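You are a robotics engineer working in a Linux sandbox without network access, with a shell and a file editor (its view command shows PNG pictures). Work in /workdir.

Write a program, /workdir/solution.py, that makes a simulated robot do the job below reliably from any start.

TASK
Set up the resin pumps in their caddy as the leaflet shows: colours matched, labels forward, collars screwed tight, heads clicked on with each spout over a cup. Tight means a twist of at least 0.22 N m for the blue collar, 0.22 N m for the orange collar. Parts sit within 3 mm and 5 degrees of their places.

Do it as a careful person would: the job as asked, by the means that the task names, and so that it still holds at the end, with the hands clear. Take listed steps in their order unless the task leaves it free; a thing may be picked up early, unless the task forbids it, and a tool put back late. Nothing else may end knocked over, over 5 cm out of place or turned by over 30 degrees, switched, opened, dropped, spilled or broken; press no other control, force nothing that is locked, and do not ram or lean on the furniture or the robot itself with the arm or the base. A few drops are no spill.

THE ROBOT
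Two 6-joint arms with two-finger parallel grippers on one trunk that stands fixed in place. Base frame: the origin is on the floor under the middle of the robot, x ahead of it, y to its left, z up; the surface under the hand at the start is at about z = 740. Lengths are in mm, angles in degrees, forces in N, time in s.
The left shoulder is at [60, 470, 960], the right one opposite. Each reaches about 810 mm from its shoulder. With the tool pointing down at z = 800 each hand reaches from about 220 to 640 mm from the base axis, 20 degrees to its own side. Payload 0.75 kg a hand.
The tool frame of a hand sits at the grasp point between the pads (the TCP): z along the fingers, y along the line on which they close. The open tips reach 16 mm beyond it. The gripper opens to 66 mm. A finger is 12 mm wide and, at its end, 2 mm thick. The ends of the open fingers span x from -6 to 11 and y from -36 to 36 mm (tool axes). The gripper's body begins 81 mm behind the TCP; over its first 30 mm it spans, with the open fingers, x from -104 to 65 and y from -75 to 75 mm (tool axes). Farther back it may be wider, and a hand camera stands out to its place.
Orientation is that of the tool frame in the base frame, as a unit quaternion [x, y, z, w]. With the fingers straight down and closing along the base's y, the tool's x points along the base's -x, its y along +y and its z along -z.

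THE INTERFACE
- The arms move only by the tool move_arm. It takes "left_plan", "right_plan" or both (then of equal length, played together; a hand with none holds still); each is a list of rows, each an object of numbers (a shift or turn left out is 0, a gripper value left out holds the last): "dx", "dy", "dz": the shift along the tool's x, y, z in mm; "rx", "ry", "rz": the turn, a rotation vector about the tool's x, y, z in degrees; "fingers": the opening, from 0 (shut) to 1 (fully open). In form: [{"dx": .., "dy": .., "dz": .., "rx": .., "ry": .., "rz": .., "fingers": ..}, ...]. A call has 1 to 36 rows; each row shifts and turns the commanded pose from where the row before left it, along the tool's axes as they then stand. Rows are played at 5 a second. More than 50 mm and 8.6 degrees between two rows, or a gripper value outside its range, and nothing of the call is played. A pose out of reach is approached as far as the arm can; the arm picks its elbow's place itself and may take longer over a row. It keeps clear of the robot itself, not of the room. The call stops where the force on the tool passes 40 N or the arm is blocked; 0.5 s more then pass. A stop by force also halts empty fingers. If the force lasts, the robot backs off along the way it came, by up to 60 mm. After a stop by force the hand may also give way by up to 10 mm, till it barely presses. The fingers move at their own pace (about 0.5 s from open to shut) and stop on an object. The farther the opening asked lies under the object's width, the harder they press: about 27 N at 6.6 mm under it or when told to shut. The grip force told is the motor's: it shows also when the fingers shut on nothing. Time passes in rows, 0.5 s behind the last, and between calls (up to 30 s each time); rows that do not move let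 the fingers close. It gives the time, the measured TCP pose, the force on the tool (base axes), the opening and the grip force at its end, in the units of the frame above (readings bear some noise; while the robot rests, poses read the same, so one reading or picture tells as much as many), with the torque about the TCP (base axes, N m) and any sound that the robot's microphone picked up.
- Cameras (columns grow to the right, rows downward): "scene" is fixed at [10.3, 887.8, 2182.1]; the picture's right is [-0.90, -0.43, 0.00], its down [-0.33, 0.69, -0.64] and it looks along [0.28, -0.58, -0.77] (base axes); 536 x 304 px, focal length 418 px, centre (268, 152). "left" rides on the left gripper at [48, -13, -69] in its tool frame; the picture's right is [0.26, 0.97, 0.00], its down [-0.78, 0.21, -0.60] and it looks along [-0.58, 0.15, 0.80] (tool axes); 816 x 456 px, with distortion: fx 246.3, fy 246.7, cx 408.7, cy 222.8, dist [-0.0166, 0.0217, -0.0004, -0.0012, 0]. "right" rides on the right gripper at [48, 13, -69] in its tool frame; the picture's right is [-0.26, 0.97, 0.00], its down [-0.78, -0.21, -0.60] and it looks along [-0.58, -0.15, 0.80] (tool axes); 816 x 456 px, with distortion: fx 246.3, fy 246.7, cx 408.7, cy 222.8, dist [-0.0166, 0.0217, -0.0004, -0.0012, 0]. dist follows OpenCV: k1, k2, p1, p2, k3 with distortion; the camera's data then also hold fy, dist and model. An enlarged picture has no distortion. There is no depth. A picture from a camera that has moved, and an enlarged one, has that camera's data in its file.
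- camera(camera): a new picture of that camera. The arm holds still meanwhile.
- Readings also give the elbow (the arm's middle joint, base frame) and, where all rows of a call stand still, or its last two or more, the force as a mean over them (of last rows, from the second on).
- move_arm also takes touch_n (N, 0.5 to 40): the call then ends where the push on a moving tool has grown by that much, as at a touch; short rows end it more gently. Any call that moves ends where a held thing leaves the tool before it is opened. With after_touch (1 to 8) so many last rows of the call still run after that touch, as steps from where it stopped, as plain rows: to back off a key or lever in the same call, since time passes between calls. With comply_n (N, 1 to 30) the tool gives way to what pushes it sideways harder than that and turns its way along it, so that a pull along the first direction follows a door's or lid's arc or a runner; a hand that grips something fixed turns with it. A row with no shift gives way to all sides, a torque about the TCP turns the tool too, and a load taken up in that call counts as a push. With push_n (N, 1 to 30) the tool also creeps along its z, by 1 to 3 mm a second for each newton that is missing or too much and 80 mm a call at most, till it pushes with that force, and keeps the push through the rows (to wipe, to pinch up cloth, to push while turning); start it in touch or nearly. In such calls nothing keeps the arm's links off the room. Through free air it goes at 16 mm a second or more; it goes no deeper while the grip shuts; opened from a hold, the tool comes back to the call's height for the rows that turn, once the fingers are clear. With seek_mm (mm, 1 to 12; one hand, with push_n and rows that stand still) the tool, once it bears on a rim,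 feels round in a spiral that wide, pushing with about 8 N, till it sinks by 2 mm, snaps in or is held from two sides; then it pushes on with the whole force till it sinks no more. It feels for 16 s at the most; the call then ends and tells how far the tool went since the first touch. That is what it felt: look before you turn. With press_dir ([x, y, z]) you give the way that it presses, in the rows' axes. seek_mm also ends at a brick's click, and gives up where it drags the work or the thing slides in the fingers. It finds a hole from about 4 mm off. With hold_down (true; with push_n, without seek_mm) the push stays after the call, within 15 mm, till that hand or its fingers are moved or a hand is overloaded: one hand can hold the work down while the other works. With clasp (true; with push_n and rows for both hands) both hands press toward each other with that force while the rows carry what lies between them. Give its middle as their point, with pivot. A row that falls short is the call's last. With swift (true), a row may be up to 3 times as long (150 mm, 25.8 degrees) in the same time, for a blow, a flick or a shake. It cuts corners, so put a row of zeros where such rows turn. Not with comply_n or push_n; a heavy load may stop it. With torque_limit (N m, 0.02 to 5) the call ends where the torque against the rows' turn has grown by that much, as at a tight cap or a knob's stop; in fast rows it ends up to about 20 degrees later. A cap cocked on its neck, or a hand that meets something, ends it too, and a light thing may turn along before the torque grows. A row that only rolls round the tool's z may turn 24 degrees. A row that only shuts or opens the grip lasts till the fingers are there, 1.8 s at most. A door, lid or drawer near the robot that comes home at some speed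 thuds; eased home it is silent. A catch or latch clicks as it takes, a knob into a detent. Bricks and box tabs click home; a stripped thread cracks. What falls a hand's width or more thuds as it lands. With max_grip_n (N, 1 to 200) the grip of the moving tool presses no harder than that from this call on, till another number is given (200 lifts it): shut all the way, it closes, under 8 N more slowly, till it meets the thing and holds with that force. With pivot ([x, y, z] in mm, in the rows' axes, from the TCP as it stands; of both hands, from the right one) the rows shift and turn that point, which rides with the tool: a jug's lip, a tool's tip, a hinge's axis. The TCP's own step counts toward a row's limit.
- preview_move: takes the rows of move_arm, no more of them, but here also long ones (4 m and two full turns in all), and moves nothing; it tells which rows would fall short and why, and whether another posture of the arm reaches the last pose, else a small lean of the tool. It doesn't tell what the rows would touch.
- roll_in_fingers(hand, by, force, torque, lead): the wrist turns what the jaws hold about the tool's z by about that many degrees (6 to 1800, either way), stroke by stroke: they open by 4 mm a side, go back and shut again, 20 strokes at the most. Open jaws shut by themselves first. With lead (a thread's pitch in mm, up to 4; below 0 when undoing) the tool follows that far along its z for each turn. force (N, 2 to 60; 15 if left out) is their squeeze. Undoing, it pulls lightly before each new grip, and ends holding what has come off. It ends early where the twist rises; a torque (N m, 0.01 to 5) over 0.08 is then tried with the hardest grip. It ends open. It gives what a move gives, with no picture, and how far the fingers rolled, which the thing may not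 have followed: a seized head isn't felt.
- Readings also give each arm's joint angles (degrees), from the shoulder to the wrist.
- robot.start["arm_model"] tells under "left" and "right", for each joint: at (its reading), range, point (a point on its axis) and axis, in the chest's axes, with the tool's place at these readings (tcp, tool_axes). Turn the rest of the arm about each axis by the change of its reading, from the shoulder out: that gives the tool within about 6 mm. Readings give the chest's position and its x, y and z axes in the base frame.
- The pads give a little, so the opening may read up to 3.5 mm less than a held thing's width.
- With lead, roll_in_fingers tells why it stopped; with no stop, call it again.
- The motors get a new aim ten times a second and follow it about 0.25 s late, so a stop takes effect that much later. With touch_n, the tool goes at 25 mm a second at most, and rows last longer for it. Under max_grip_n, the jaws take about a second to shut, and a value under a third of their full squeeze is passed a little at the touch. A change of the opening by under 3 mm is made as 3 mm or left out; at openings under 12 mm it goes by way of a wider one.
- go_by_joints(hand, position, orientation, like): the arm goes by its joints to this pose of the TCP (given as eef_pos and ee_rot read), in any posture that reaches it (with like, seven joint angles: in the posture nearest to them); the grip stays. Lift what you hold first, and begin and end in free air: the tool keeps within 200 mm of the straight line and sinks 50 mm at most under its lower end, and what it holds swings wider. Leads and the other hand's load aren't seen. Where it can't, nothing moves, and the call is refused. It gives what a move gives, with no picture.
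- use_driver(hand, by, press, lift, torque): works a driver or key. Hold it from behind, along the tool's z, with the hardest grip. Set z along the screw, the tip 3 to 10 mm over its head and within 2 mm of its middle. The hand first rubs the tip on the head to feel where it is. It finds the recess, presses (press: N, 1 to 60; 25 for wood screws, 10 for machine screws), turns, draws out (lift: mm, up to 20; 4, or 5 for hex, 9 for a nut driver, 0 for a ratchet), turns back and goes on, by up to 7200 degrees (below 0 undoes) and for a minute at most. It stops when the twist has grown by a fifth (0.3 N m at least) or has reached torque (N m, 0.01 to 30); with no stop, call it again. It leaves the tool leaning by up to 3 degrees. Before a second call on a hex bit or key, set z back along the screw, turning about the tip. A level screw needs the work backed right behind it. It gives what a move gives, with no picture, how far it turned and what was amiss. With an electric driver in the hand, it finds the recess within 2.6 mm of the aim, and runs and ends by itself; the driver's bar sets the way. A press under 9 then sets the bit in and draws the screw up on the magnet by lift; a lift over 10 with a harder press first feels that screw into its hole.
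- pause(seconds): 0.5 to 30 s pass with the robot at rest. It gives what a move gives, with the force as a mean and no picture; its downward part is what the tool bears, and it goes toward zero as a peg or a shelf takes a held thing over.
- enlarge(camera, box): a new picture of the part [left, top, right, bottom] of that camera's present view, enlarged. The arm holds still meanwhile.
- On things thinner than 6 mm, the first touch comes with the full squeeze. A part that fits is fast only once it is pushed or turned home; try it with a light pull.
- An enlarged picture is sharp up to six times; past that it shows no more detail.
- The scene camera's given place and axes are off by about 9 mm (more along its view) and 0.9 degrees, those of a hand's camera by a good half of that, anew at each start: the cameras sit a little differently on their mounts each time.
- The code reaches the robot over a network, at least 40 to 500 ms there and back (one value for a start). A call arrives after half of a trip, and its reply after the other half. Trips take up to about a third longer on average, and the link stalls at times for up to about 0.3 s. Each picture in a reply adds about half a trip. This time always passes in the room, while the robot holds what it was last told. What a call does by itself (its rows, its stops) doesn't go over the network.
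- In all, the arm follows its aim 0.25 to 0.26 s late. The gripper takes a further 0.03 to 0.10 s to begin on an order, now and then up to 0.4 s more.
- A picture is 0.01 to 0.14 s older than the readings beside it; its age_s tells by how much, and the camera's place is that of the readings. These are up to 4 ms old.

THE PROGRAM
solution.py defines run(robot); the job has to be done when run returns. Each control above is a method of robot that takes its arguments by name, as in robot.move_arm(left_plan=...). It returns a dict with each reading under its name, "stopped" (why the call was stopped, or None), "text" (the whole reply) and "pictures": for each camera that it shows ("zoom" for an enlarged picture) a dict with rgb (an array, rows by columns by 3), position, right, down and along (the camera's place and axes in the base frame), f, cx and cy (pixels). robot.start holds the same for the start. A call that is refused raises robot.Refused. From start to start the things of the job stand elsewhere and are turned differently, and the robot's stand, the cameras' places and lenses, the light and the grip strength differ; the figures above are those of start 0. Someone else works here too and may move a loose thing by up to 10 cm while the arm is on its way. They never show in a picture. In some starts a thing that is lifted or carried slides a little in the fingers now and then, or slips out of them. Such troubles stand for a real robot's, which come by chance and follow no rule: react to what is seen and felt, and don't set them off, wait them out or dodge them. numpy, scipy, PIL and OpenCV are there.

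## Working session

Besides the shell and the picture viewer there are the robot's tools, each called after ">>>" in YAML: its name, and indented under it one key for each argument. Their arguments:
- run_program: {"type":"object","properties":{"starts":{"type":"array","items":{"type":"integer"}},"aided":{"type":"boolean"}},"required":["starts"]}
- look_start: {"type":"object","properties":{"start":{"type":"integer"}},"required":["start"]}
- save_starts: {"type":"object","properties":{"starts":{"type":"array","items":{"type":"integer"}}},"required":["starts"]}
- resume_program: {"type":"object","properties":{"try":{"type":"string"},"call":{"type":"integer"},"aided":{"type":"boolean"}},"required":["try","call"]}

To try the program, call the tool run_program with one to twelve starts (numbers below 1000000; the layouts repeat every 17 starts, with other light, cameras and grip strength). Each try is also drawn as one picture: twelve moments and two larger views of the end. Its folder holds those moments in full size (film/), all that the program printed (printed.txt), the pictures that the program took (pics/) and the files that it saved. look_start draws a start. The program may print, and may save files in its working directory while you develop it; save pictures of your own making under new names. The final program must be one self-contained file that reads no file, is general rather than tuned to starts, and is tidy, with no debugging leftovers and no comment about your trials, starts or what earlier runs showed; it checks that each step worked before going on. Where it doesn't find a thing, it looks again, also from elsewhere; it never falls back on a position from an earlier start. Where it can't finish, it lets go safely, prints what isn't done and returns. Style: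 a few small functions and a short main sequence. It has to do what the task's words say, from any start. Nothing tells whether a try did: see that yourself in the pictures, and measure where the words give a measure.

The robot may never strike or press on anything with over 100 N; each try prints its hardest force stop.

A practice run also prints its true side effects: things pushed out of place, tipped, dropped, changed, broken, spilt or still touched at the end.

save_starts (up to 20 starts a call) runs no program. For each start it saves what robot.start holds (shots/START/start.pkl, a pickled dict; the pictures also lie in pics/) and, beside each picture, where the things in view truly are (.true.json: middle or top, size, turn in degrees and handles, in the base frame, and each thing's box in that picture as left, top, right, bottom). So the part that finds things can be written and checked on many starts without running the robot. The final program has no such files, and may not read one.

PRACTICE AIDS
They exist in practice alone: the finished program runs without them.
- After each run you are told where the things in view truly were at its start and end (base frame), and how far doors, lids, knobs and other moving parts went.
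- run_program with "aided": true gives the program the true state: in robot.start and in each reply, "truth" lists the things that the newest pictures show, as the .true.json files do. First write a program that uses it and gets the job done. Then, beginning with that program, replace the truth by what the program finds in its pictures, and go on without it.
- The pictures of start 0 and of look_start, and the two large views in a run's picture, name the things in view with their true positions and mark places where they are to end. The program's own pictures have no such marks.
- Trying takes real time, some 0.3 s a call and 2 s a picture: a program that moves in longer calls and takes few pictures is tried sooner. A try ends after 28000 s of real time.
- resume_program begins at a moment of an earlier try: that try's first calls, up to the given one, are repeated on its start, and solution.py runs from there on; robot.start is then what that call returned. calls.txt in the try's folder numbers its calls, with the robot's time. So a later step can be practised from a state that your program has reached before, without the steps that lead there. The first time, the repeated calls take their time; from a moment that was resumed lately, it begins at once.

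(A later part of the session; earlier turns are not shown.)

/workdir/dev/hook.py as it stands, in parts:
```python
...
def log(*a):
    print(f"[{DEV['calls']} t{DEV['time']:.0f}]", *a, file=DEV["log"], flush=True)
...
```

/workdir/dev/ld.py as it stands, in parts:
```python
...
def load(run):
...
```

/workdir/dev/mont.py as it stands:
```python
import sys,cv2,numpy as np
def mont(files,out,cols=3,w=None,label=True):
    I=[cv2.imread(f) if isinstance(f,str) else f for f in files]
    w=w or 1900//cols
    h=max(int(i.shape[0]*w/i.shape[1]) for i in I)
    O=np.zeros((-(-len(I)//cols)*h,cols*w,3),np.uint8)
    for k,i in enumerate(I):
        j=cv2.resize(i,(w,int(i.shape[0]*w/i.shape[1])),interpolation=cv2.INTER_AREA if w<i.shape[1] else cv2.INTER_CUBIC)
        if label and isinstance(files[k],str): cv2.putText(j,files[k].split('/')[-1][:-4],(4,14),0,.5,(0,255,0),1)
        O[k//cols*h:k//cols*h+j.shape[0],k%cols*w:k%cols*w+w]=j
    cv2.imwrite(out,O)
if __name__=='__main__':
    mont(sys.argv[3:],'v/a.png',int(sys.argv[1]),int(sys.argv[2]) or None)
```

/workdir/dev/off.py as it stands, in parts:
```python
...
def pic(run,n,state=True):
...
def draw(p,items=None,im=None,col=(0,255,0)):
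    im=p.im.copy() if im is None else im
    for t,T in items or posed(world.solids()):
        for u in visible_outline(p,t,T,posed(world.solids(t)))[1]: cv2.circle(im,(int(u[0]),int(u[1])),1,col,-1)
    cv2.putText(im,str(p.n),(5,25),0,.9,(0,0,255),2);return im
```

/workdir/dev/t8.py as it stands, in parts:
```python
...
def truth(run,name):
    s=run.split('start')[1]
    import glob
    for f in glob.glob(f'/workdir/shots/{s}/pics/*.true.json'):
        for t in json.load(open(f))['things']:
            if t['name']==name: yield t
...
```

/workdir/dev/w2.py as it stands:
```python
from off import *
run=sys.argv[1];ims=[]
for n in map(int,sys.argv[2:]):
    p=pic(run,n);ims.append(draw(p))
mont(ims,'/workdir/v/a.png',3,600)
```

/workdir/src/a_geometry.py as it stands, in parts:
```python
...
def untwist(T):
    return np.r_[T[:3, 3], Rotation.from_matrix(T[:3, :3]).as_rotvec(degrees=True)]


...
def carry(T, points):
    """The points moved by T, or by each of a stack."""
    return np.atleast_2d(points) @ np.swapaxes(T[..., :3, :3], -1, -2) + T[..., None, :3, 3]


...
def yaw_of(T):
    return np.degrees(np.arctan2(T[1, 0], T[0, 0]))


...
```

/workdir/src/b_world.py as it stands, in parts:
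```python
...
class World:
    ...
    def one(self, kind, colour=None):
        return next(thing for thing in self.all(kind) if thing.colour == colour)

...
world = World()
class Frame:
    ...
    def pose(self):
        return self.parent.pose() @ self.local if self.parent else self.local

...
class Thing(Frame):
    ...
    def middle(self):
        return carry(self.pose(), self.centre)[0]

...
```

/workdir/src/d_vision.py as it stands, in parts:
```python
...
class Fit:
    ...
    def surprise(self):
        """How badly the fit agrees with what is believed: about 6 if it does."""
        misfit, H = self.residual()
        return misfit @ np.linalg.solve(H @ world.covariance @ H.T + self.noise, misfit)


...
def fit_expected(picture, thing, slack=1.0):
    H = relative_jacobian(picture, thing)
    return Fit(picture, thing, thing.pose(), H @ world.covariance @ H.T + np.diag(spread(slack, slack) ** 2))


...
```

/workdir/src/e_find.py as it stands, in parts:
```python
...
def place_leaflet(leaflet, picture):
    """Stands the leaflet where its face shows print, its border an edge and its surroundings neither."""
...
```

```bash
cd /workdir
W=150 dev/lg 025_start2 62 84 | grep -v fine; W=150 dev/lg 025_start4 60 105 | grep -v "fine\|PIC"
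```

```text
[62] PIC 28 right f 1020
[62] orange head q 0.89 seen 1.00 chi 4 [-6.6 -6. -0.2] tilt 9/9 yaw 18/108
[62] >> locate blue head 1
[63] right 6 [513.3, -393.8, 831.9] F [-8.6, 0.2, 1.1] w 66.0 
[64] PIC 29 right f 837
[64] blue head q 0.90 seen 1.00 chi 2 [-6.5 -6. -1.2] tilt 9/9 yaw 146/-123
[64] >> locate orange collar 1
[65] right 5 [471.1, -296.1, 811.2] F [8.1, 1.2, -4.2] w 66.0 
[66] PIC 30 right f 831
[66] orange collar q 0.99 seen 1.00 chi 10 [-4.4 -4.1 0.9] tilt 21/21 yaw 3/-85
[66] >> locate cup 1
[67] right 13 [274.4, -471.8, 999.3] F [5.9, 0.0, 1.8] w 66.0 
[68] left 15 [450.4, 112.8, 815.5] F [-7.4, 4.8, 2.1] w 66.0 
[69] PIC 31 left f 825
[69] << refit 0
[70] PIC 32 left f 245
[70] cup q 0.94 seen 1.00 chi 0 [-0.7 -6.3 -2.7] tilt 2/0 yaw -0/-93
[71] PIC 33 left f 735
[71] cup q 0.75 seen 1.00 chi 2 [-0.8 -6.3 -2.5] tilt 2/0 yaw -0/-93
[71] >> locate bottle 1
[72] left 11 [619.2, 166.2, 915.0] F [-11.8, 6.1, -0.9] w 66.0 
[73] PIC 34 left f 638
[73] bottle q 0.98 seen 1.00 chi 10 [-1.2 -4.7 -2. ] tilt 0/0 yaw 85/176
[73] >> locate cup 1
[74] left 7 [478.8, 151.3, 831.8] F [7.7, -6.1, -1.8] w 66.0 
[75] PIC 35 left f 837
[75] cup q 0.97 seen 1.00 chi 0 [-0.8 -3.2 -1.5] tilt 1/0 yaw 1/81
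[75] << refit 1
[75] >> locate bottle 1
[76] left 7 [579.4, 232.0, 922.6] F [-0.7, 0.7, -4.5] w 66.0 
[77] PIC 36 left f 652
[77] bottle q 0.98 seen 0.99 chi 0 [-0.1 -4. -1.4] tilt 0/0 yaw 69/-111
[77] << refit 1
[77] >> bring_caddy
[77] >> drag_caddy caddy
[78] left 15 [266.2, 474.2, 999.9] F [4.8, -1.1, 1.6] w 66.0 
[79] right 23 [603.3, -183.8, 808.6] F [-10.0, -5.6, 2.0] w 25.0 
[80] right 4 [601.9, -181.8, 812.4] F [12.9, 8.7, -4.1] w 25.0 
[81] right 3 [601.7, -178.9, 815.5] F [12.5, 7.3, -4.2] w 25.0 
[82] PIC 37 right f 355
[83] PIC 38 right f 245
[83] !! drag_caddy the caddy is not where it was
[83] !! bring_caddy the caddy is not where it was
[83] 
[83] >> recover
[83] >> bring_caddy
[83] >> drag_caddy caddy
[84] right 3 [599.7, -179.6, 815.1] F [1.0, 1.4, -5.9] w 25.0 
[60] blue collar q 0.95 seen 1.00 chi 1 [9.6 3.4 0.9] tilt 23/22 yaw 148/-146
[60] >> locate bottle 1
[61] right 20 [256.3, -474.6, 996.2] F [5.5, 0.1, 1.5] w 65.9 
[62] left 15 [548.9, 170.1, 903.3] F [-5.9, 4.2, 0.4] w 65.9 
[63] bottle q 0.96 seen 1.00 chi 0 [6.1 3.6 -1.2] tilt 0/0 yaw 33/122
[63] << refit 1
[63] >> locate cup 1
[64] left 8 [419.9, 139.6, 846.3] F [-7.4, 7.4, 0.3] w 65.9 
[65] cup q 0.83 seen 1.00 chi 0 [6.3 2.6 -1.4] tilt 0/0 yaw -1/19
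[65] << refit 1
[65] >> locate bottle 1
[66] left 6 [507.0, 214.2, 931.8] F [-1.6, 1.0, -4.3] w 65.9 
[67] bottle q 0.94 seen 1.00 chi 1 [5.7 3.8 -0.7] tilt 0/0 yaw 77/-13
[67] >> locate cup 1
[68] left 6 [433.6, 270.8, 849.4] F [-3.6, 0.2, 2.4] w 65.9 
[69] cup q 0.84 seen 0.98 chi 8 [6. 3.1 -4.5] tilt 1/0 yaw -5/-27
[69] >> bring_caddy
[69] >> drag_caddy caddy
[70] left 11 [263.0, 478.0, 1000.4] F [5.2, -1.3, 2.8] w 65.9 
[71] right 17 [531.3, -73.7, 803.3] F [-11.8, -7.9, 2.4] w 65.9 
[72] right 5 [536.5, -74.1, 813.1] F [14.4, 8.6, -3.0] w 65.9 
[73] right 3 [535.3, -72.5, 817.3] F [13.9, 8.6, -4.4] w 65.9 
[74] caddy q 0.94 seen 0.63 chi 2 [7.7 3.1 0.4] tilt 0/0 yaw -9/-10
[75] right 6 [536.6, -60.2, 801.7] F [-7.5, -6.0, 1.9] w 65.9 
[76] right 3 [536.2, -60.0, 800.3] F [-12.6, -6.4, 4.1] w 65.9 
[77] caddy q 0.94 seen 0.53 chi 2 [7.8 3.2 0.4] tilt 0/0 yaw -9/-10
[78] right 5 [545.2, -47.6, 787.8] F [-9.4, -7.0, 8.1] w 65.9 
[79] right 4 [545.0, -47.2, 786.9] F [9.8, 6.1, 13.7] w 65.7 
[79] >> let_go right 66.0
[80] right 2 [545.0, -47.1, 786.9] F [9.2, 6.7, 12.7] w 65.7 
[81] right 7 [531.3, -75.9, 802.5] F [13.0, 8.4, -5.3] w 65.9 
[81] !! drag_caddy the fingers did not get hold of the caddy
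[81] !! bring_caddy the fingers did not get hold of the caddy
[81] 
[81] >> recover
[81] >> bring_caddy
[81] >> drag_caddy caddy
[82] right 3 [532.5, -69.7, 815.3] F [0.1, 0.0, -4.0] w 65.9 
[83] caddy q 0.96 seen 0.57 chi 1 [8.7 3.2 0.4] tilt 0/0 yaw -9/-9
[84] right 6 [533.6, -65.9, 799.7] F [-10.5, -9.2, 4.1] w 65.9 
[85] caddy q 0.95 seen 0.53 chi 0 [8.7 3.1 0.4] tilt 0/0 yaw -9/-9
[86] right 5 [539.5, -50.6, 786.8] F [-6.9, -6.3, 6.3] w 65.9 
[87] right 4 [539.4, -49.9, 786.6] F [-3.7, -2.8, 11.2] w 65.9 
[87] >> let_go right 66.0
[88] right 2 [539.4, -49.9, 786.5] F [-4.1, -2.3, 11.7] w 65.7 
[89] right 7 [529.8, -79.3, 806.4] F [12.3, 8.3, -4.2] w 65.9 
[89] !! drag_caddy the fingers did not get hold of the caddy
[89] !! bring_caddy the fingers did not get hold of the caddy
[89] 
[89] >> recover
[89] >> bring_caddy
[89] >> drag_caddy caddy
[90] right 3 [530.2, -73.2, 815.8] F [-0.1, -0.1, -4.5] w 65.9 
[91] caddy q 0.95 seen 0.59 chi 0 [8.5 3.6 0.4] tilt 0/0 yaw -8/-9
[92] right 6 [534.0, -68.6, 799.3] F [-12.8, -9.3, 3.9] w 65.9 
[93] caddy q 0.95 seen 0.54 chi 0 [8.4 3.5 0.4] tilt 0/0 yaw -8/-9
[94] right 5 [549.4, -58.2, 795.9] F [-4.9, -7.6, 11.0] w 65.5 
[95] right 6 [549.5, -59.1, 795.1] F [3.9, -2.3, 20.1] w 65.0 
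[95] >> let_go right 66.0
[96] right 2 [549.5, -59.1, 795.1] F [4.0, -2.7, 19.3] w 65.0 
[97] right 7 [520.1, -76.6, 797.7] F [13.7, 8.1, -4.9] w 65.9 
[97] !! drag_caddy the fingers did not get hold of the caddy
[97] !! bring_caddy the fingers did not get hold of the caddy
[97] 
[97] >> recover
[97] >> bring_caddy
[97] >> drag_caddy caddy
[98] right 3 [524.6, -73.1, 814.2] F [6.4, 5.1, -4.4] w 65.9 
[99] right 4 [532.2, -76.9, 818.7] F [-0.1, -0.1, -4.8] w 65.9 
[100] right 4 [531.2, -76.2, 819.2] F [12.4, 6.1, -2.9] w 65.9 
[101] caddy q 0.97 seen 0.56 chi 2 [8.6 2.9 0.4] tilt 0/0 yaw -8/-9
[102] right 7 [526.7, -73.1, 798.7] F [-9.9, -6.4, 6.2] w 65.7 
[103] caddy q 0.96 seen 0.54 chi 1 [8.5 2.9 0.4] tilt 0/0 yaw -8/-9
[104] right 5 [537.5, -70.0, 800.2] F [11.5, 8.4, -0.2] w 65.7 stopped in row 4 (right hand): the force on the tool passed its limit at 40 N (the read
[104] !! drag_caddy the right hand ran into something
[104] !! bring_caddy the right hand ran into something
[104] 
[104] >> recover
[105] right 18 [254.2, -476.3, 1001.3] F [6.0, 0.0, 2.4] w 65.9 
[105] real 121 cpu 25
```

```bash
cd /workdir/dev; W=150 ./lg 025_start2 0 30 | grep "caddy" | head -12; python3 w2.py 025_start2 37 38 39 && python3 - <<'P'
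from off import *
for n in (37,38,39):
    p=pic('025_start2',n); b=world.one('caddy')
    f=fit_expected(p,b,0.5); print(n,round(f.quality,2),round(f.seen,2),round(f.surprise()),untwist(inv(b.pose())@f.T),b.middle(),yaw_of(b.pose()),p.truth['pump caddy'])
P
```

```text
[4] >> locate caddy 4 right
[10] caddy q 0.89 seen 0.92 chi 2 [-2.5 -8.4 -0. ] tilt 0/0 yaw -103/-103
[10] caddy q 0.89 seen 0.92 chi 0 [-2.6 -8.6 -0. ] tilt 0/0 yaw -103/-103
[12] caddy q 0.91 seen 0.98 chi 1 [-1.6 -10.9 -0. ] tilt 0/0 yaw -104/-103
[14] caddy q 0.80 seen 1.00 chi 1 [-0.7 -11.6 -0. ] tilt 0/0 yaw -104/-103
[16] caddy q 0.88 seen 0.96 chi 2 [-2.1 -11.3 0. ] tilt 0/0 yaw -104/-103
[18] caddy q 0.84 seen 0.97 chi 1 [-2.4 -11.3 0. ] tilt 0/0 yaw -104/-103
[18] >> locate caddy 4 left
[21] caddy q 0.94 seen 1.00 chi 5 [-5. -6.3 0. ] tilt 0/0 yaw -104/-103
[23] caddy q 0.92 seen 0.99 chi 2 [-4.4 -6.7 -0. ] tilt 0/0 yaw -104/-103
[25] caddy q 0.92 seen 0.98 chi 1 [-4.5 -6.3 -0. ] tilt 0/0 yaw -104/-103
[27] caddy q 0.95 seen 1.00 chi 1 [-4.6 -5.7 -0. ] tilt 0/0 yaw -104/-103
37 0.03 0.65 1 [0.1 0.7 0.  0.1 0.1 0.1] [ 621.4 -100.2  760.2] -103.80821163316972 [{'name': 'pump caddy', 'centre': [555.0, -79.0, 760.0], 'size': [220.0, 150.0, 40.0], 'yaw': -103.0, 'tilt': 0, 'foot_top_z': [740.0, 780.0]}]
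38 0.05 0.62 1 [-0.3  0.7  0.6  0.2  0.2  0.1] [ 621.4 -100.2  760.2] -103.80821163316972 [{'name': 'pump caddy', 'centre': [555.0, -79.0, 760.0], 'size': [220.0, 150.0, 40.0], 'yaw': -103.0, 'tilt': 0, 'foot_top_z': [740.0, 780.0]}]
39 0.04 0.66 1 [ 0.2  0.6 -0.2  0.1  0.1  0.1] [ 621.4 -100.2  760.2] -103.80821163316972 [{'name': 'pump caddy', 'centre': [555.0, -79.0, 760.0], 'size': [220.0, 150.0, 40.0], 'yaw': -103.0, 'tilt': 0, 'foot_top_z': [740.0, 780.0]}]
```

View /workdir/v/a.png

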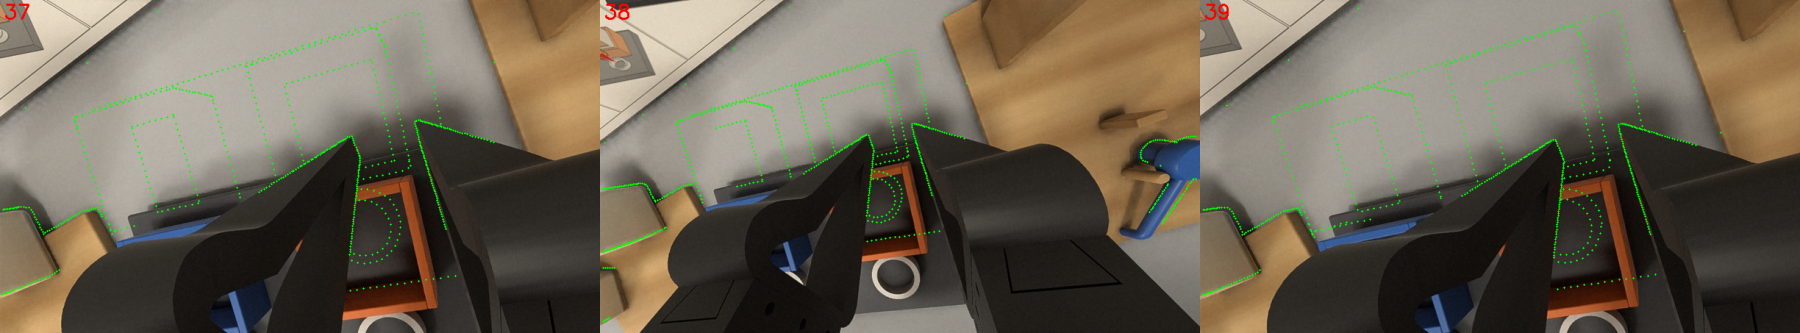

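```bash
cd /workdir/dev; W=150 ./lg 025_start6 28 60 | grep -v "^\[[0-9]*\] \(left\|right\)" | head -50; cat w3.py
```

```text
[28] PIC 13 right f 363
[28] rack q 0.87 seen 0.80 chi 1 [0.6 -3.7 17.9] tilt 0/0 yaw -93/-93
[28] rack q 0.87 seen 0.80 chi 0 [0.8 -3.7 17.9] tilt 0/0 yaw -93/-93
[30] PIC 14 right f 518
[30] rack q 0.91 seen 0.85 chi 2 [0.5 -3.6 17.8] tilt 0/0 yaw -93/-93
[32] PIC 15 right f 245
[32] >> scan right 15
[34] PIC 16 right f 344
[34] caddy q 0.93 seen 1.00 chi 0 [1.7 -3.2 0. ] tilt 0/0 yaw 84/84
[34] rack q 0.95 seen 0.63 chi 2 [0.3 -4. -0.1] tilt 0/0 yaw -93/-93
[34] blue collar q 1.00 seen 0.74 chi 0 [1.3 -5.1 -1.4] tilt 2/0 yaw 4/-93
[34] blue collar q 0.98 seen 0.82 chi 0 [1.2 -4.8 -1.1] tilt 2/0 yaw 4/-93
[34] blue head q 0.94 seen 0.80 chi 0 [1.2 -8.9 -4.2] tilt 6/9 yaw 10/99
[34] blue head q 0.96 seen 0.78 chi 0 [1.3 -9.3 -4.6] tilt 6/9 yaw 10/99
[34] >> scan right 15
[36] PIC 17 right f 359
[36] rack q 0.89 seen 0.61 chi 1 [0.1 -4. -0.2] tilt 0/0 yaw -93/-93
[36] orange collar q 1.00 seen 1.00 chi 0 [-1.1 -2.8 0.1] tilt 19/20 yaw -178/-21
[36] orange collar q 1.00 seen 0.98 chi 0 [-1.1 -2.8 0. ] tilt 19/20 yaw -176/-21
[36] orange head q 0.95 seen 0.92 chi 0 [-1.1 -7.9 -5.1] tilt 16/18 yaw -154/-63
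[36] orange head q 0.95 seen 0.92 chi 0 [-1.1 -7.8 -5. ] tilt 16/18 yaw -154/-63
[36] >> scan right 
[38] PIC 18 right f 375
[38] rack q 0.97 seen 0.48 chi 4 [-0.3 -3.8 -0.2] tilt 0/0 yaw -93/-93
[38] >> scan right 
[40] PIC 19 right f 365
[40] caddy q 0.82 seen 0.08 chi 2 [1.7 -3.3 0.1] tilt 0/0 yaw 84/84
[40] rack q 0.96 seen 0.81 chi 1 [-0.1 -3.7 -0.2] tilt 0/0 yaw -93/-93
[40] >> scan right 
[42] PIC 20 right f 337
[42] caddy q 0.84 seen 0.95 chi 1 [1.6 -3.3 0.2] tilt 0/0 yaw 84/84
[42] rack q 0.96 seen 0.49 chi 4 [-0.6 -3.6 -0.2] tilt 0/0 yaw -93/-93
[42] cup q 0.91 seen 1.00 chi 1 [1.8 2.8 -4.7] tilt 2/0 yaw -9/10
[42] cup q 0.92 seen 1.00 chi 1 [1.7 3. -4.8] tilt 2/0 yaw -9/10
[42] cup q 1.00 seen 0.58 chi 0 [1.8 6.1 -6.8] tilt 1/0 yaw 2/-8
[42] cup q 0.97 seen 0.60 chi 9 [-0.6 14.6 -12.7] tilt 1/0 yaw -3/-8
[42] >> scan right 20
[44] PIC 21 right f 336
[44] caddy q 0.77 seen 0.65 chi 0 [1.5 -3.6 0.2] tilt 0/0 yaw 84/84
[44] rack q 0.98 seen 0.16 chi 3 [-0.7 -3.9 -0.2] tilt 0/0 yaw -93/-93
[44] >> scan left 
[47] PIC 22 left f 386
[47] caddy q 0.96 seen 0.20 chi 0 [1.5 -3.7 0.2] tilt 0/0 yaw 84/84
[47] >> scan left 
[49] PIC 23 left f 366
[49] >> scan right 
[52] PIC 24 right f 387
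[52] caddy q 0.90 seen 0.84 chi 2 [1.4 -3.9 0.2] tilt 0/0 yaw 84/84
[52] rack q 0.86 seen 0.61 chi 7 [-0.4 -3.8 -0.3] tilt 0/0 yaw -93/-93
[52] >> scan left 
from off import *
run=sys.argv[1];kind=sys.argv[2];ims=[]
for n in map(int,sys.argv[3:]):
    p=pic(run,n);thing=[t for t in world.things if str(t)==kind][0];thing.known=False
    spots=likely_spots(p,thing);print(n,'spots',spots)
    found=sorted([g for s in spots for g in guesses(p,thing,s)],key=lambda g:-g[0])
    doubt=np.diag(spread(2+thing.radius/12,7 if thing.kind in LIES else 3)**2)
    for score,T in found[:2]:
        fit=Fit(p,thing,Fit(p,thing,T,doubt).T,doubt/2);a,told=match(p,thing,fit.T)
        print('  score %.2f q %.2f agree %.2f told %.2f seen %.2f'%(score,fit.quality,a,told,fit.seen),fit.T[:3,3],round(yaw_of(fit.T)))
        ims.append(draw(p,[(thing,fit.T)],draw(p,[(thing,T)],col=(255,0,255))))
    ev=evidence(p,np.ones(p.size[::-1],bool),thing,0*np.ones(p.size[::-1]))[...,0]
    ims.append(cv2.cvtColor(np.uint8(127+127*ev),8))
mont(ims,'/workdir/v/a.png',3,600)
```

```bash
cd /workdir/dev; python3 w3.py 025_start6 bottle 22 23 && python3 - <<'P'
from off import *
p=pic('025_start6',22);print(world.arms[0].grey,world.arms[1].grey)
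P
```

```text
22 spots []
23 spots [array([664.4, 497.5, 780. ])]
  score 0.12 q 0.07 agree 0.30 told 0.20 seen 0.70 [639.1 446.7 766.7] -99
  score 0.12 q 0.08 agree 0.36 told 0.27 seen 0.55 [608.5 374.1 763. ] 59
[5.1 5.1 5. ] [5.3 5.3 5.2]
```

View /workdir/v/a.png

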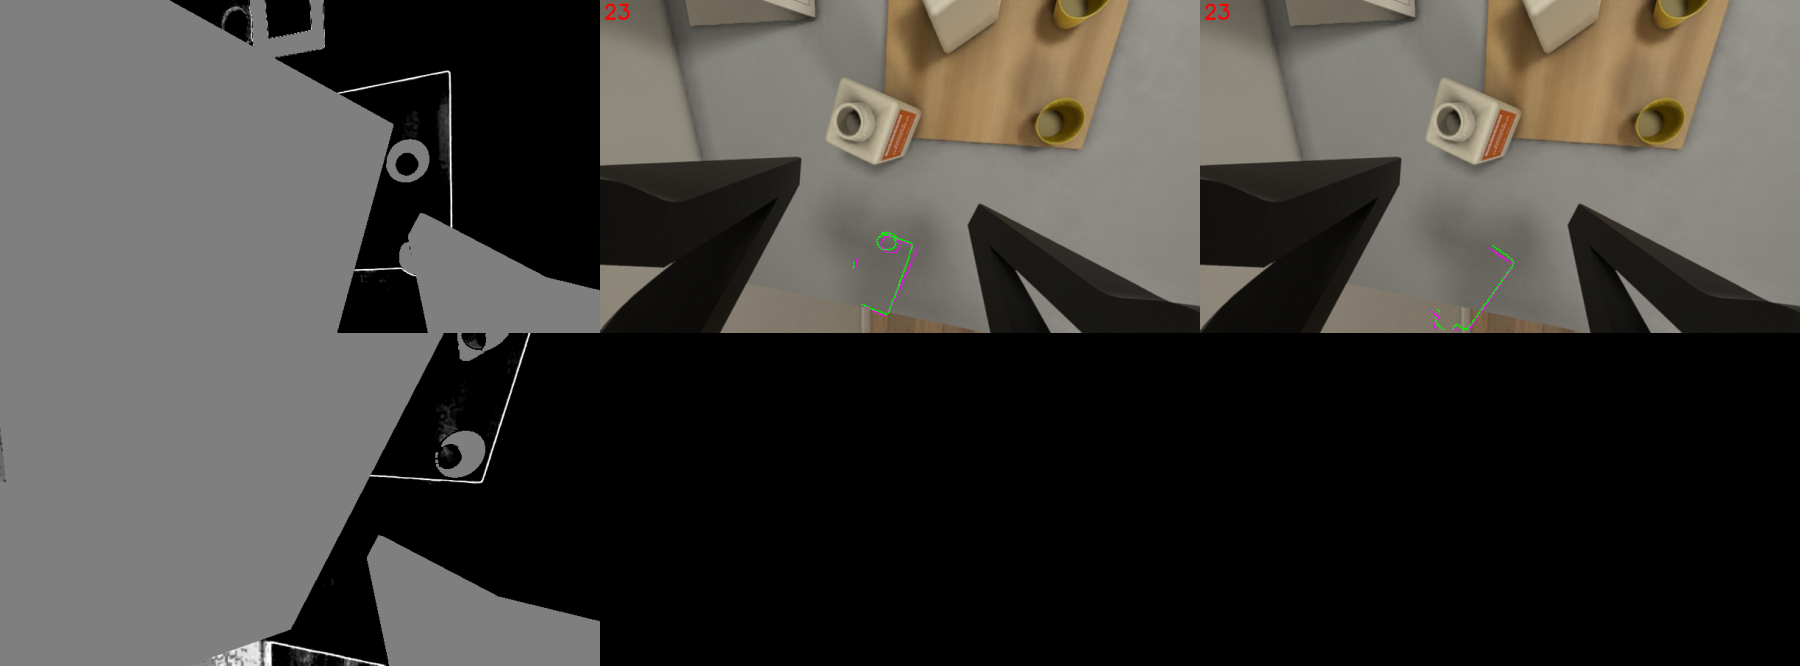

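```bash
cd /workdir/dev; cat > w8.py <<'P'
from off import *
import re
ims=[]
for run in sys.argv[1:]:
    L=open(f'/workdir/runs/{run}/log.txt').read()
    n=int(re.findall(r'PIC (\d+)',L[:L.index('>> scan')])[-1])
    p=pic(run,n+1);l=world.one('leaflet');T=l.pose().copy();k=l.known
    p=pic(run,n);print(run,n,k,T[:2,3],round(yaw_of(T)),p.truth.get('leaflet'))
    ims.append(draw(p,[(l,T)]))
mont(ims,'/workdir/v/a.png',3,600)
P
python3 w8.py 025_start{0,1,2,3,4,5,6,8} 017_start7
```

```text
025_start0 2 False [0. 0.] 0 None
025_start1 2 False [0. 0.] 0 None
025_start2 2 False [0. 0.] 0 None
025_start3 2 False [0. 0.] 0 None
025_start4 2 False [0. 0.] 0 None
025_start5 2 False [0. 0.] 0 None
025_start6 2 False [0. 0.] 0 None
025_start8 2 False [0. 0.] 0 None
017_start7 2 False [0. 0.] 0 None
```

View /workdir/v/a.png

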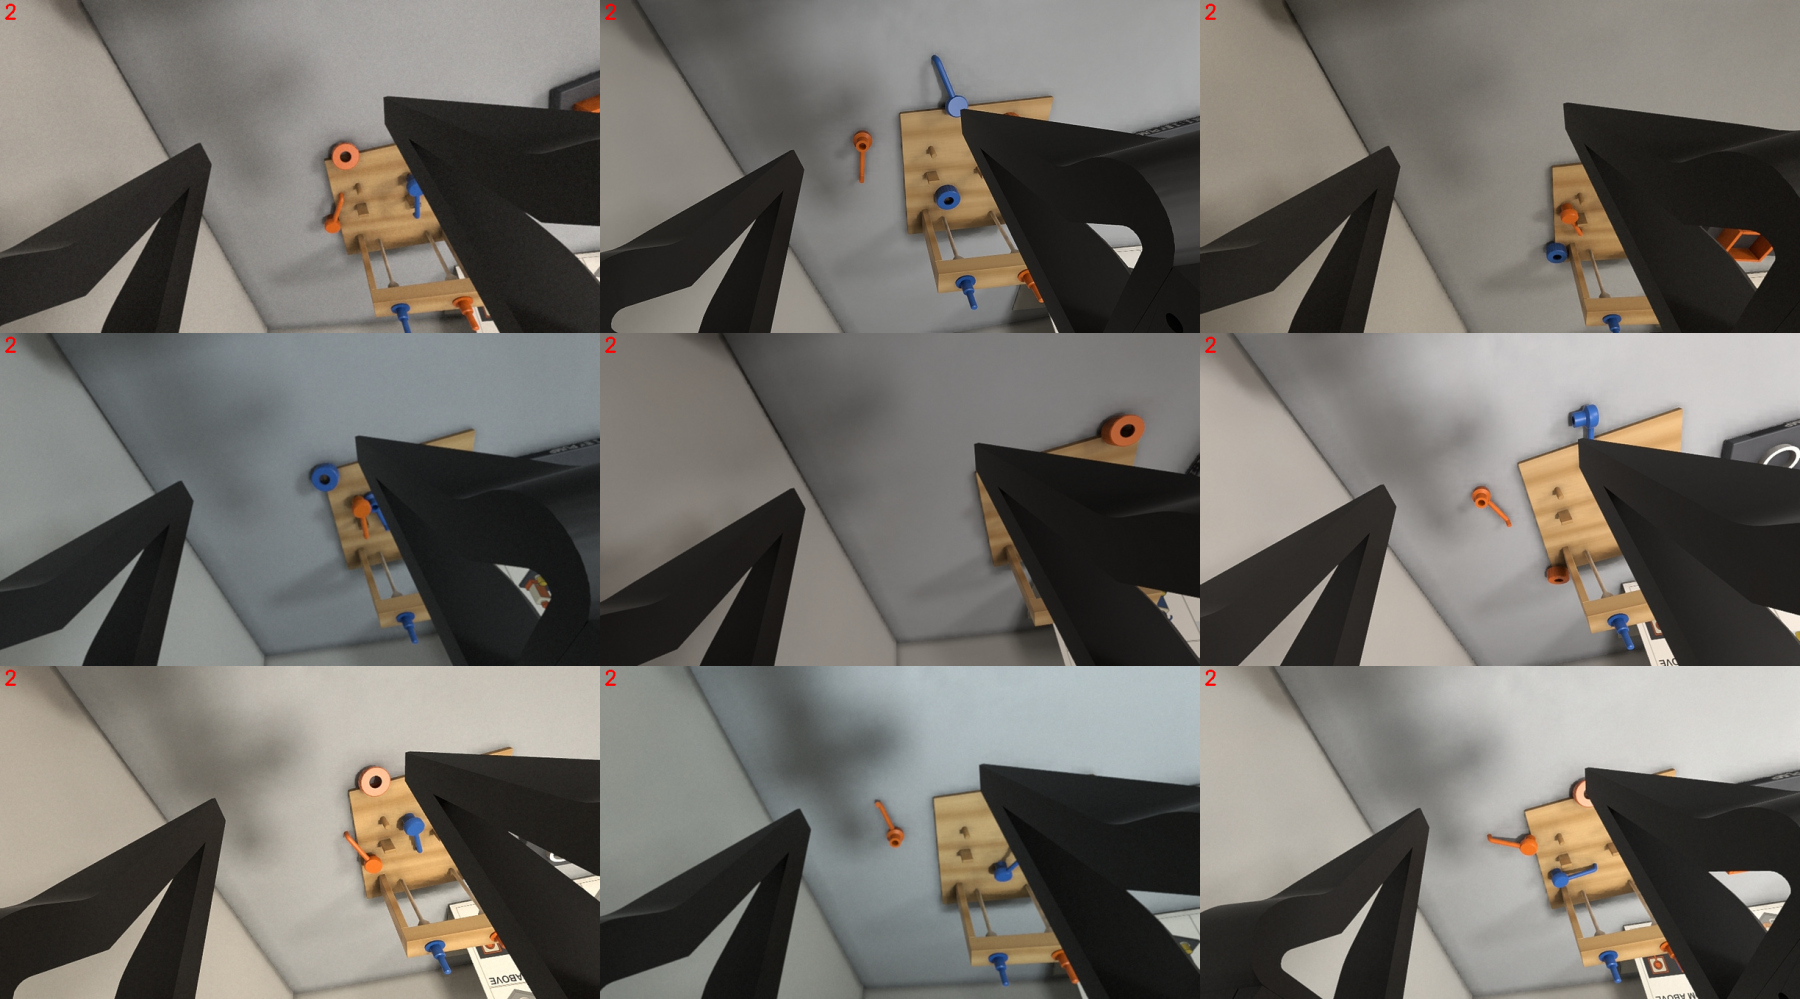

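```bash
cd /workdir/dev; cat > w8.py <<'P'
from off import *
import re
ims=[]
for run in sys.argv[1:]:
    l=world.one('leaflet');k=world.frames.index(l)
    for n in range(10,40):
        d=pickle.load(open(f'/workdir/runs/{run}/p{n+1:03d}.pkl','rb'))
        if d['frames'][k]['known']: break
    T=d['frames'][k]['local'];tr=pickle.load(open(f'/workdir/runs/{run}/end.pkl','rb'))['truth'].get('leaflet')
    p=pic(run,n);place_leaflet(l,p);T2=l.pose()
    print(run,n,carry(T,l.centre)[0],round(yaw_of(T)),'now',l.known,l.middle(),round(yaw_of(T2)),tr and (tr[0]['centre'],tr[0]['yaw']))
    ims.append(draw(p,[(l,T2)],draw(p,[(l,T)],col=(255,0,255))))
mont(ims,'/workdir/v/a.png',3,500)
P
python3 w8.py 025_start{0,1,2,3,4,5,6,8} 017_start7
```

```text
025_start0 22 [803.6 -56.5 871.5] -91 now True [803.7 -57.7 871.5] -91 ([830.0, -51.0, 873.0], -90.0)
025_start1 27 [791.5 -68.2 871.5] -99 now True [791.2 -68.4 871.5] -99 ([822.0, -73.0, 873.0], -99.0)
025_start2 17 [833.5 -36.9 871.5] -90 now True [834.1 -35.7 871.5] -91 ([863.0, -29.0, 873.0], -89.0)
025_start3 15 [750.  -54.3 871.5] -84 now True [749.9 -53.6 871.5] -85 ([774.0, -50.0, 873.0], -85.0)
025_start4 15 [779.5 -93.4 871.5] -91 now True [779.4 -94.9 871.5] -91 ([797.0, -102.0, 873.0], -92.0)
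025_start5 15 [ 764.8 -141.2  871.5] -94 now True [ 764.5 -140.1  871.5] -94 ([795.0, -140.0, 873.0], -95.0)
025_start6 15 [612.2 245.  871.5] -112 now True [606.8 245.4 871.5] -110 ([804.0, -104.0, 873.0], -92.0)
025_start8 15 [777.7 -31.3 871.5] -84 now True [777.3 -31.5 871.5] -84 ([801.0, -29.0, 873.0], -83.0)
017_start7 25 [ 785.6 -109.2  871.5] -90 now True [ 785.3 -109.7  871.5] -90 ([818.0, -107.0, 873.0], -90.0)
```

View /workdir/v/a.png

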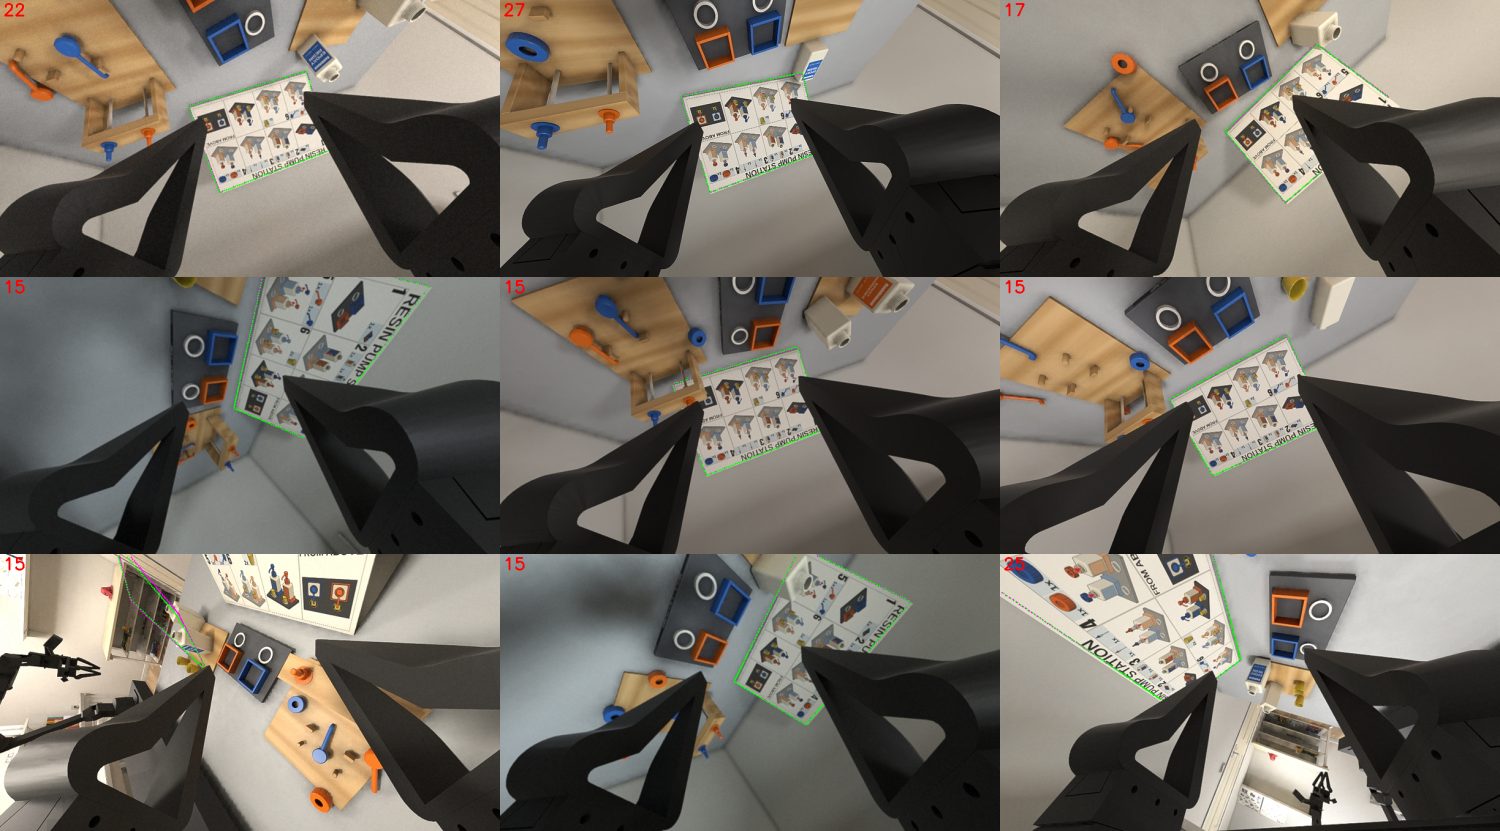

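```bash
cd /workdir; dev/ls_ 025_start5 | cut -c1-700 | head -8; dev/ls_ 025_start8 | cut -c1-900 | head -9
```

```text
[4] scan right 15 [77] refit 1 [83] refit 1 [83] drag_caddy caddy [101] drag_caddy caddy [114] drag_caddy caddy 
[114] install bottle [121] SITS orange bottle [407.8 -7.7 0.4 64.1] [121] plan 1.5 left w27.4 h60 lean-60 at[2.2 3.7 121.5] None [289. -117.1 756. ] [133] refit 1 
[134] !! install the left arm cannot go straight there [134] recover [149] ease -0.4 
[151] install orange bottle [153] SITS orange bottle [177.2 -15.4 0.2 1.7] [153] plan 0.6 right w27.4 h300 lean-50 at[1.9 -3.3 122.2] None [289.6 -117.6 756. ] [187] ease -0.4 [192] SITS orange bottle [0.5 -0.2 0.1 -0.2] 
[192] install bottle [197] SITS blue bottle [368.1 12.5 89.9 46.5] [197] plan 8.9 left w56.0 h180 lean-120 at[0. 0. 55.] w27.4 h300 lean-70 at[0. 0. 119.] [399.3 -121.4 756. ] [208] hand_over left 27.4 [252] ease 0.2 [257] SITS blue bottle [0.8 0.3 0.1 -0.1] 
[257] install blue pump blue [259] SITS blue pump [323.1 -12.4 0.2 -0. ] [259] plan 0.6 right w8.0 h0 lean-50 at[0. 0. 27.] None [399.9 -120.9 884.3] [289] ease 1.3 [294] SITS blue pump [1.9 -1.3 0.2 -0. ] 
[294] install orange pump orange [296] SITS orange pump [339.3 -12. 0.1 -0. ] [296] plan 0.6 right w8.0 h0 lean-50 at[0. 0. 27.] None [289.9 -117.8 883.8] [326] ease 1.4 [331] SITS orange pump [2.4 0.8 0.3 0. ] 
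[331] install blue collar blue [333] SITS blue collar [188.6 -130.7 0.3 0. ] [333] plan 2.9 right w35.7 h165 lean-40 at[-3.1 0.8 13.8] None [399.1 -118.4 879. ] [366] ease -0.0 [371] SITS blue collar [2. 1. 0.2 -0. ] 
[4] scan right 15 [52] refit 1 [59] refit 0 [65] drag_caddy caddy [85] drag_caddy caddy [99] drag_caddy caddy 
[99] install bottle [110] plan 3.5 left w27.4 h180 lean-70 at[-4.7 0. 120.7] None [250. 120. 740.] [119] refit 1 [133] ease 0.9 [137] refit 0 [147] SITS orange bottle [249. -19.2 0.1 -171.8] [147] plan 2.6 left w27.4 h255 lean-30 at[-1.3 -4.8 127.7] None [285.2 -121.4 756. ] [167] wiggle left  [170] ease 32.7 [178] wiggle left  [181] ease 35.4 [189] wiggle left  [193] ease 30.9 
[194] !! install the orange bottle does not go into its place [194] recover [198] refit 1 [209] ease -2.3 
[211] install orange bottle [213] SITS orange bottle [177.9 -18.8 0.9 -82.3] [213] plan 1.9 left w27.4 h300 lean-50 at[1.9 -3.3 122.2] None [285.8 -120. 756. ] [243] wiggle left  [253] ease 0.1 [259] SITS orange bottle [1.2 -0.7 0.5 0.1] 
[259] install bottle [270] plan 4.0 left w27.4 h135 lean-70 at[0. 0. 119.] None [250. 120. 740.] [292] ease -2.4 [304] SITS blue bottle [266.8 -17.4 0.1 157.9] [304] plan 2.0 right w27.4 h30 lean-50 at[3.3 1.9 122.2] None [394.5 -106. 756. ] [343] ease 0.0 [348] SITS blue bottle [0.5 -0.3 0.4 -0.9] 
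[348] install blue pump blue [350] SITS blue pump [355.3 -13.2 0.5 0. ] [350] plan 0.6 right w8.0 h345 lean-50 at[0. 0. 27.] None [394.3 -106.2 883.7] [361] refit 0 
[361] !! install the blue pump does not show in the fingers [361] recover [365] refit 0 [366] move_arm right 2 {} [588.7, -404.3, 1048.5] F [12.7, -2.7, 1.0] w 23.6 heard: thud 
[367] install blue pump blue [370] refit 0 [373] refit 0 [376] refit 0 [377] scan right 15 
[440] !! install cannot find the blue pump [440] recover 
```

View /workdir/runs/025_start5/film.png

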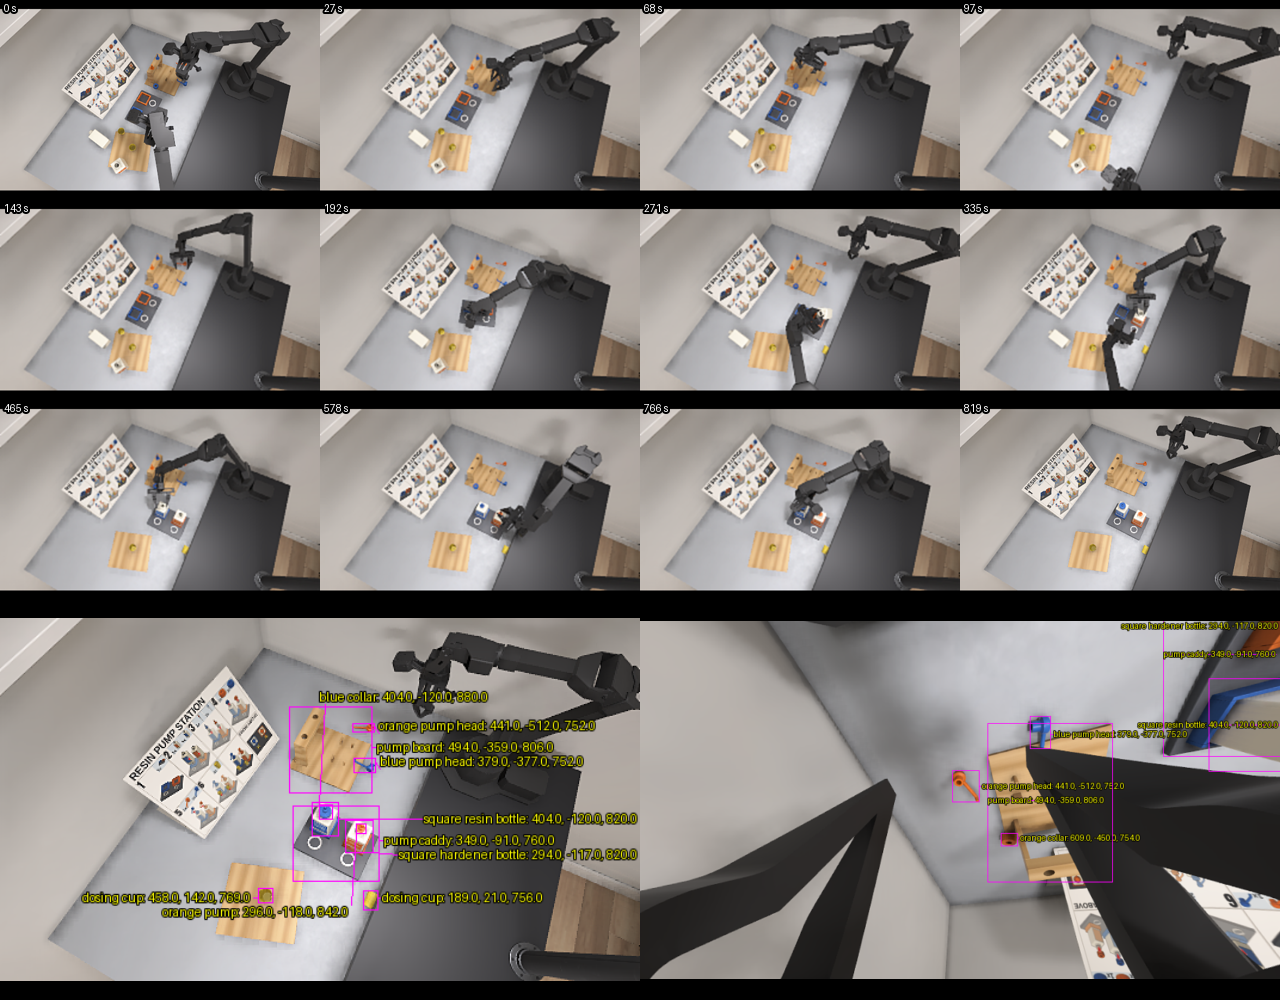

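```bash
cd /workdir; W=150 dev/lg 025_start5 197 212 | grep -v "fine"; cd dev; python3 - <<'P'
from off import *
for n in range(58,72):
    d=pickle.load(open(f'/workdir/runs/025_start5/p{n:03d}.pkl','rb'));print(n,d['call'],[(t['centre'],t['tilt']) for t in d['truth']['dosing cup']])
P
```

```text
[197] PIC 66 left f 466
[197] bottle q 0.76 seen 1.00 chi 2 [-2.3 -2.2 0.6] tilt 90/90 yaw 46/-8
[197] SITS blue bottle [368.1 12.5 89.9 46.5]
[197] >> plan_transfer blue bottle 
[197] << plan 8.9 left w56.0 h180 lean-120 at[0. 0. 55.] w27.4 h300 lean-70 at[0. 0. 119.] [399.3 -121.4 756. ] cpu 1.4
[197] >> pick_up blue bottle 
[198] left 36 [618.7, 208.8, 850.8] F [-6.0, 3.6, 1.3] w 66.0 
[199] left 15 [630.9, 186.7, 803.8] F [-10.4, 6.5, 3.1] w 66.0 
[200] left 5 [633.0, 183.6, 807.7] F [0.3, -0.6, -3.3] w 66.0 
[201] PIC 67 left f 301
[201] blue bottle q 0.83 seen 1.00 chi 4 [-2.5 -2.1 0.8] tilt 90/90 yaw 50/-8
[202] left 6 [640.5, 179.3, 791.4] F [-12.5, 7.0, 3.2] w 66.0 
[203] PIC 68 left f 262
[203] blue bottle q 0.81 seen 0.94 chi 1 [-2.5 -2.1 0.8] tilt 90/90 yaw 47/-8
[204] left 3 [641.5, 181.0, 789.9] F [-4.5, 1.9, 2.2] w 66.0 
[205] left 5 [652.7, 180.8, 769.1] F [-13.2, 7.3, 3.5] w 66.0 
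[206] left 2 {'max_grip_n': 200} [653.6, 180.3, 769.4] F [-9.8, 5.0, 3.0] w 55.8 
[207] left 9 [649.2, 183.6, 799.9] F [1.4, -2.0, -9.1] w 55.8 
[208] PIC 69 left f 245
[208] blue bottle q 0.91 seen 0.73 chi 0 [-3.3 -1.4 1.2] tilt 91/92 yaw 166/-11
[208] >> hand_over left 27.4
[209] left 23 [636.8, 62.8, 881.0] F [6.6, -9.6, -12.1] w 55.8 left hand out of reach, approached as far as the arm can: row 7 (row 7: the arm can't t
[210] left 16 [337.1, -48.0, 1027.2] F [7.3, -8.9, -9.0] w 55.8 
[211] PIC 70 left f 245
[211] blue bottle q 0.87 seen 0.66 chi 0 [-4.1 0.1 -0.5] tilt 27/27 yaw -110/69
[212] right 25 [318.7, -77.4, 1107.0] F [-2.8, -7.3, -2.5] w 47.0 
58 166 [([458.0, 142.0, 769.0], 0), ([189.0, 21.0, 756.0], 84)]
59 167 [([458.0, 142.0, 769.0], 0), ([189.0, 21.0, 756.0], 84)]
60 169 [([458.0, 142.0, 769.0], 0), ([189.0, 21.0, 756.0], 84)]
61 170 [([458.0, 142.0, 769.0], 0), ([189.0, 21.0, 756.0], 84)]
62 172 [([458.0, 142.0, 769.0], 0), ([189.0, 21.0, 756.0], 84)]
63 173 [([458.0, 142.0, 769.0], 0), ([189.0, 21.0, 756.0], 84)]
64 192 [([458.0, 142.0, 769.0], 0), ([189.0, 21.0, 756.0], 84)]
65 195 [([458.0, 142.0, 769.0], 0), ([189.0, 21.0, 756.0], 84)]
66 197 [([458.0, 142.0, 769.0], 0), ([189.0, 21.0, 756.0], 84)]
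67 201 [([458.0, 142.0, 769.0], 0), ([189.0, 21.0, 756.0], 84)]
68 203 [([458.0, 142.0, 769.0], 0), ([189.0, 21.0, 756.0], 84)]
69 208 [([458.0, 142.0, 769.0], 0), ([189.0, 21.0, 756.0], 84)]
70 211 [([458.0, 142.0, 769.0], 0), ([189.0, 21.0, 756.0], 84)]
71 214 [([458.0, 142.0, 769.0], 0), ([189.0, 21.0, 756.0], 84)]
```

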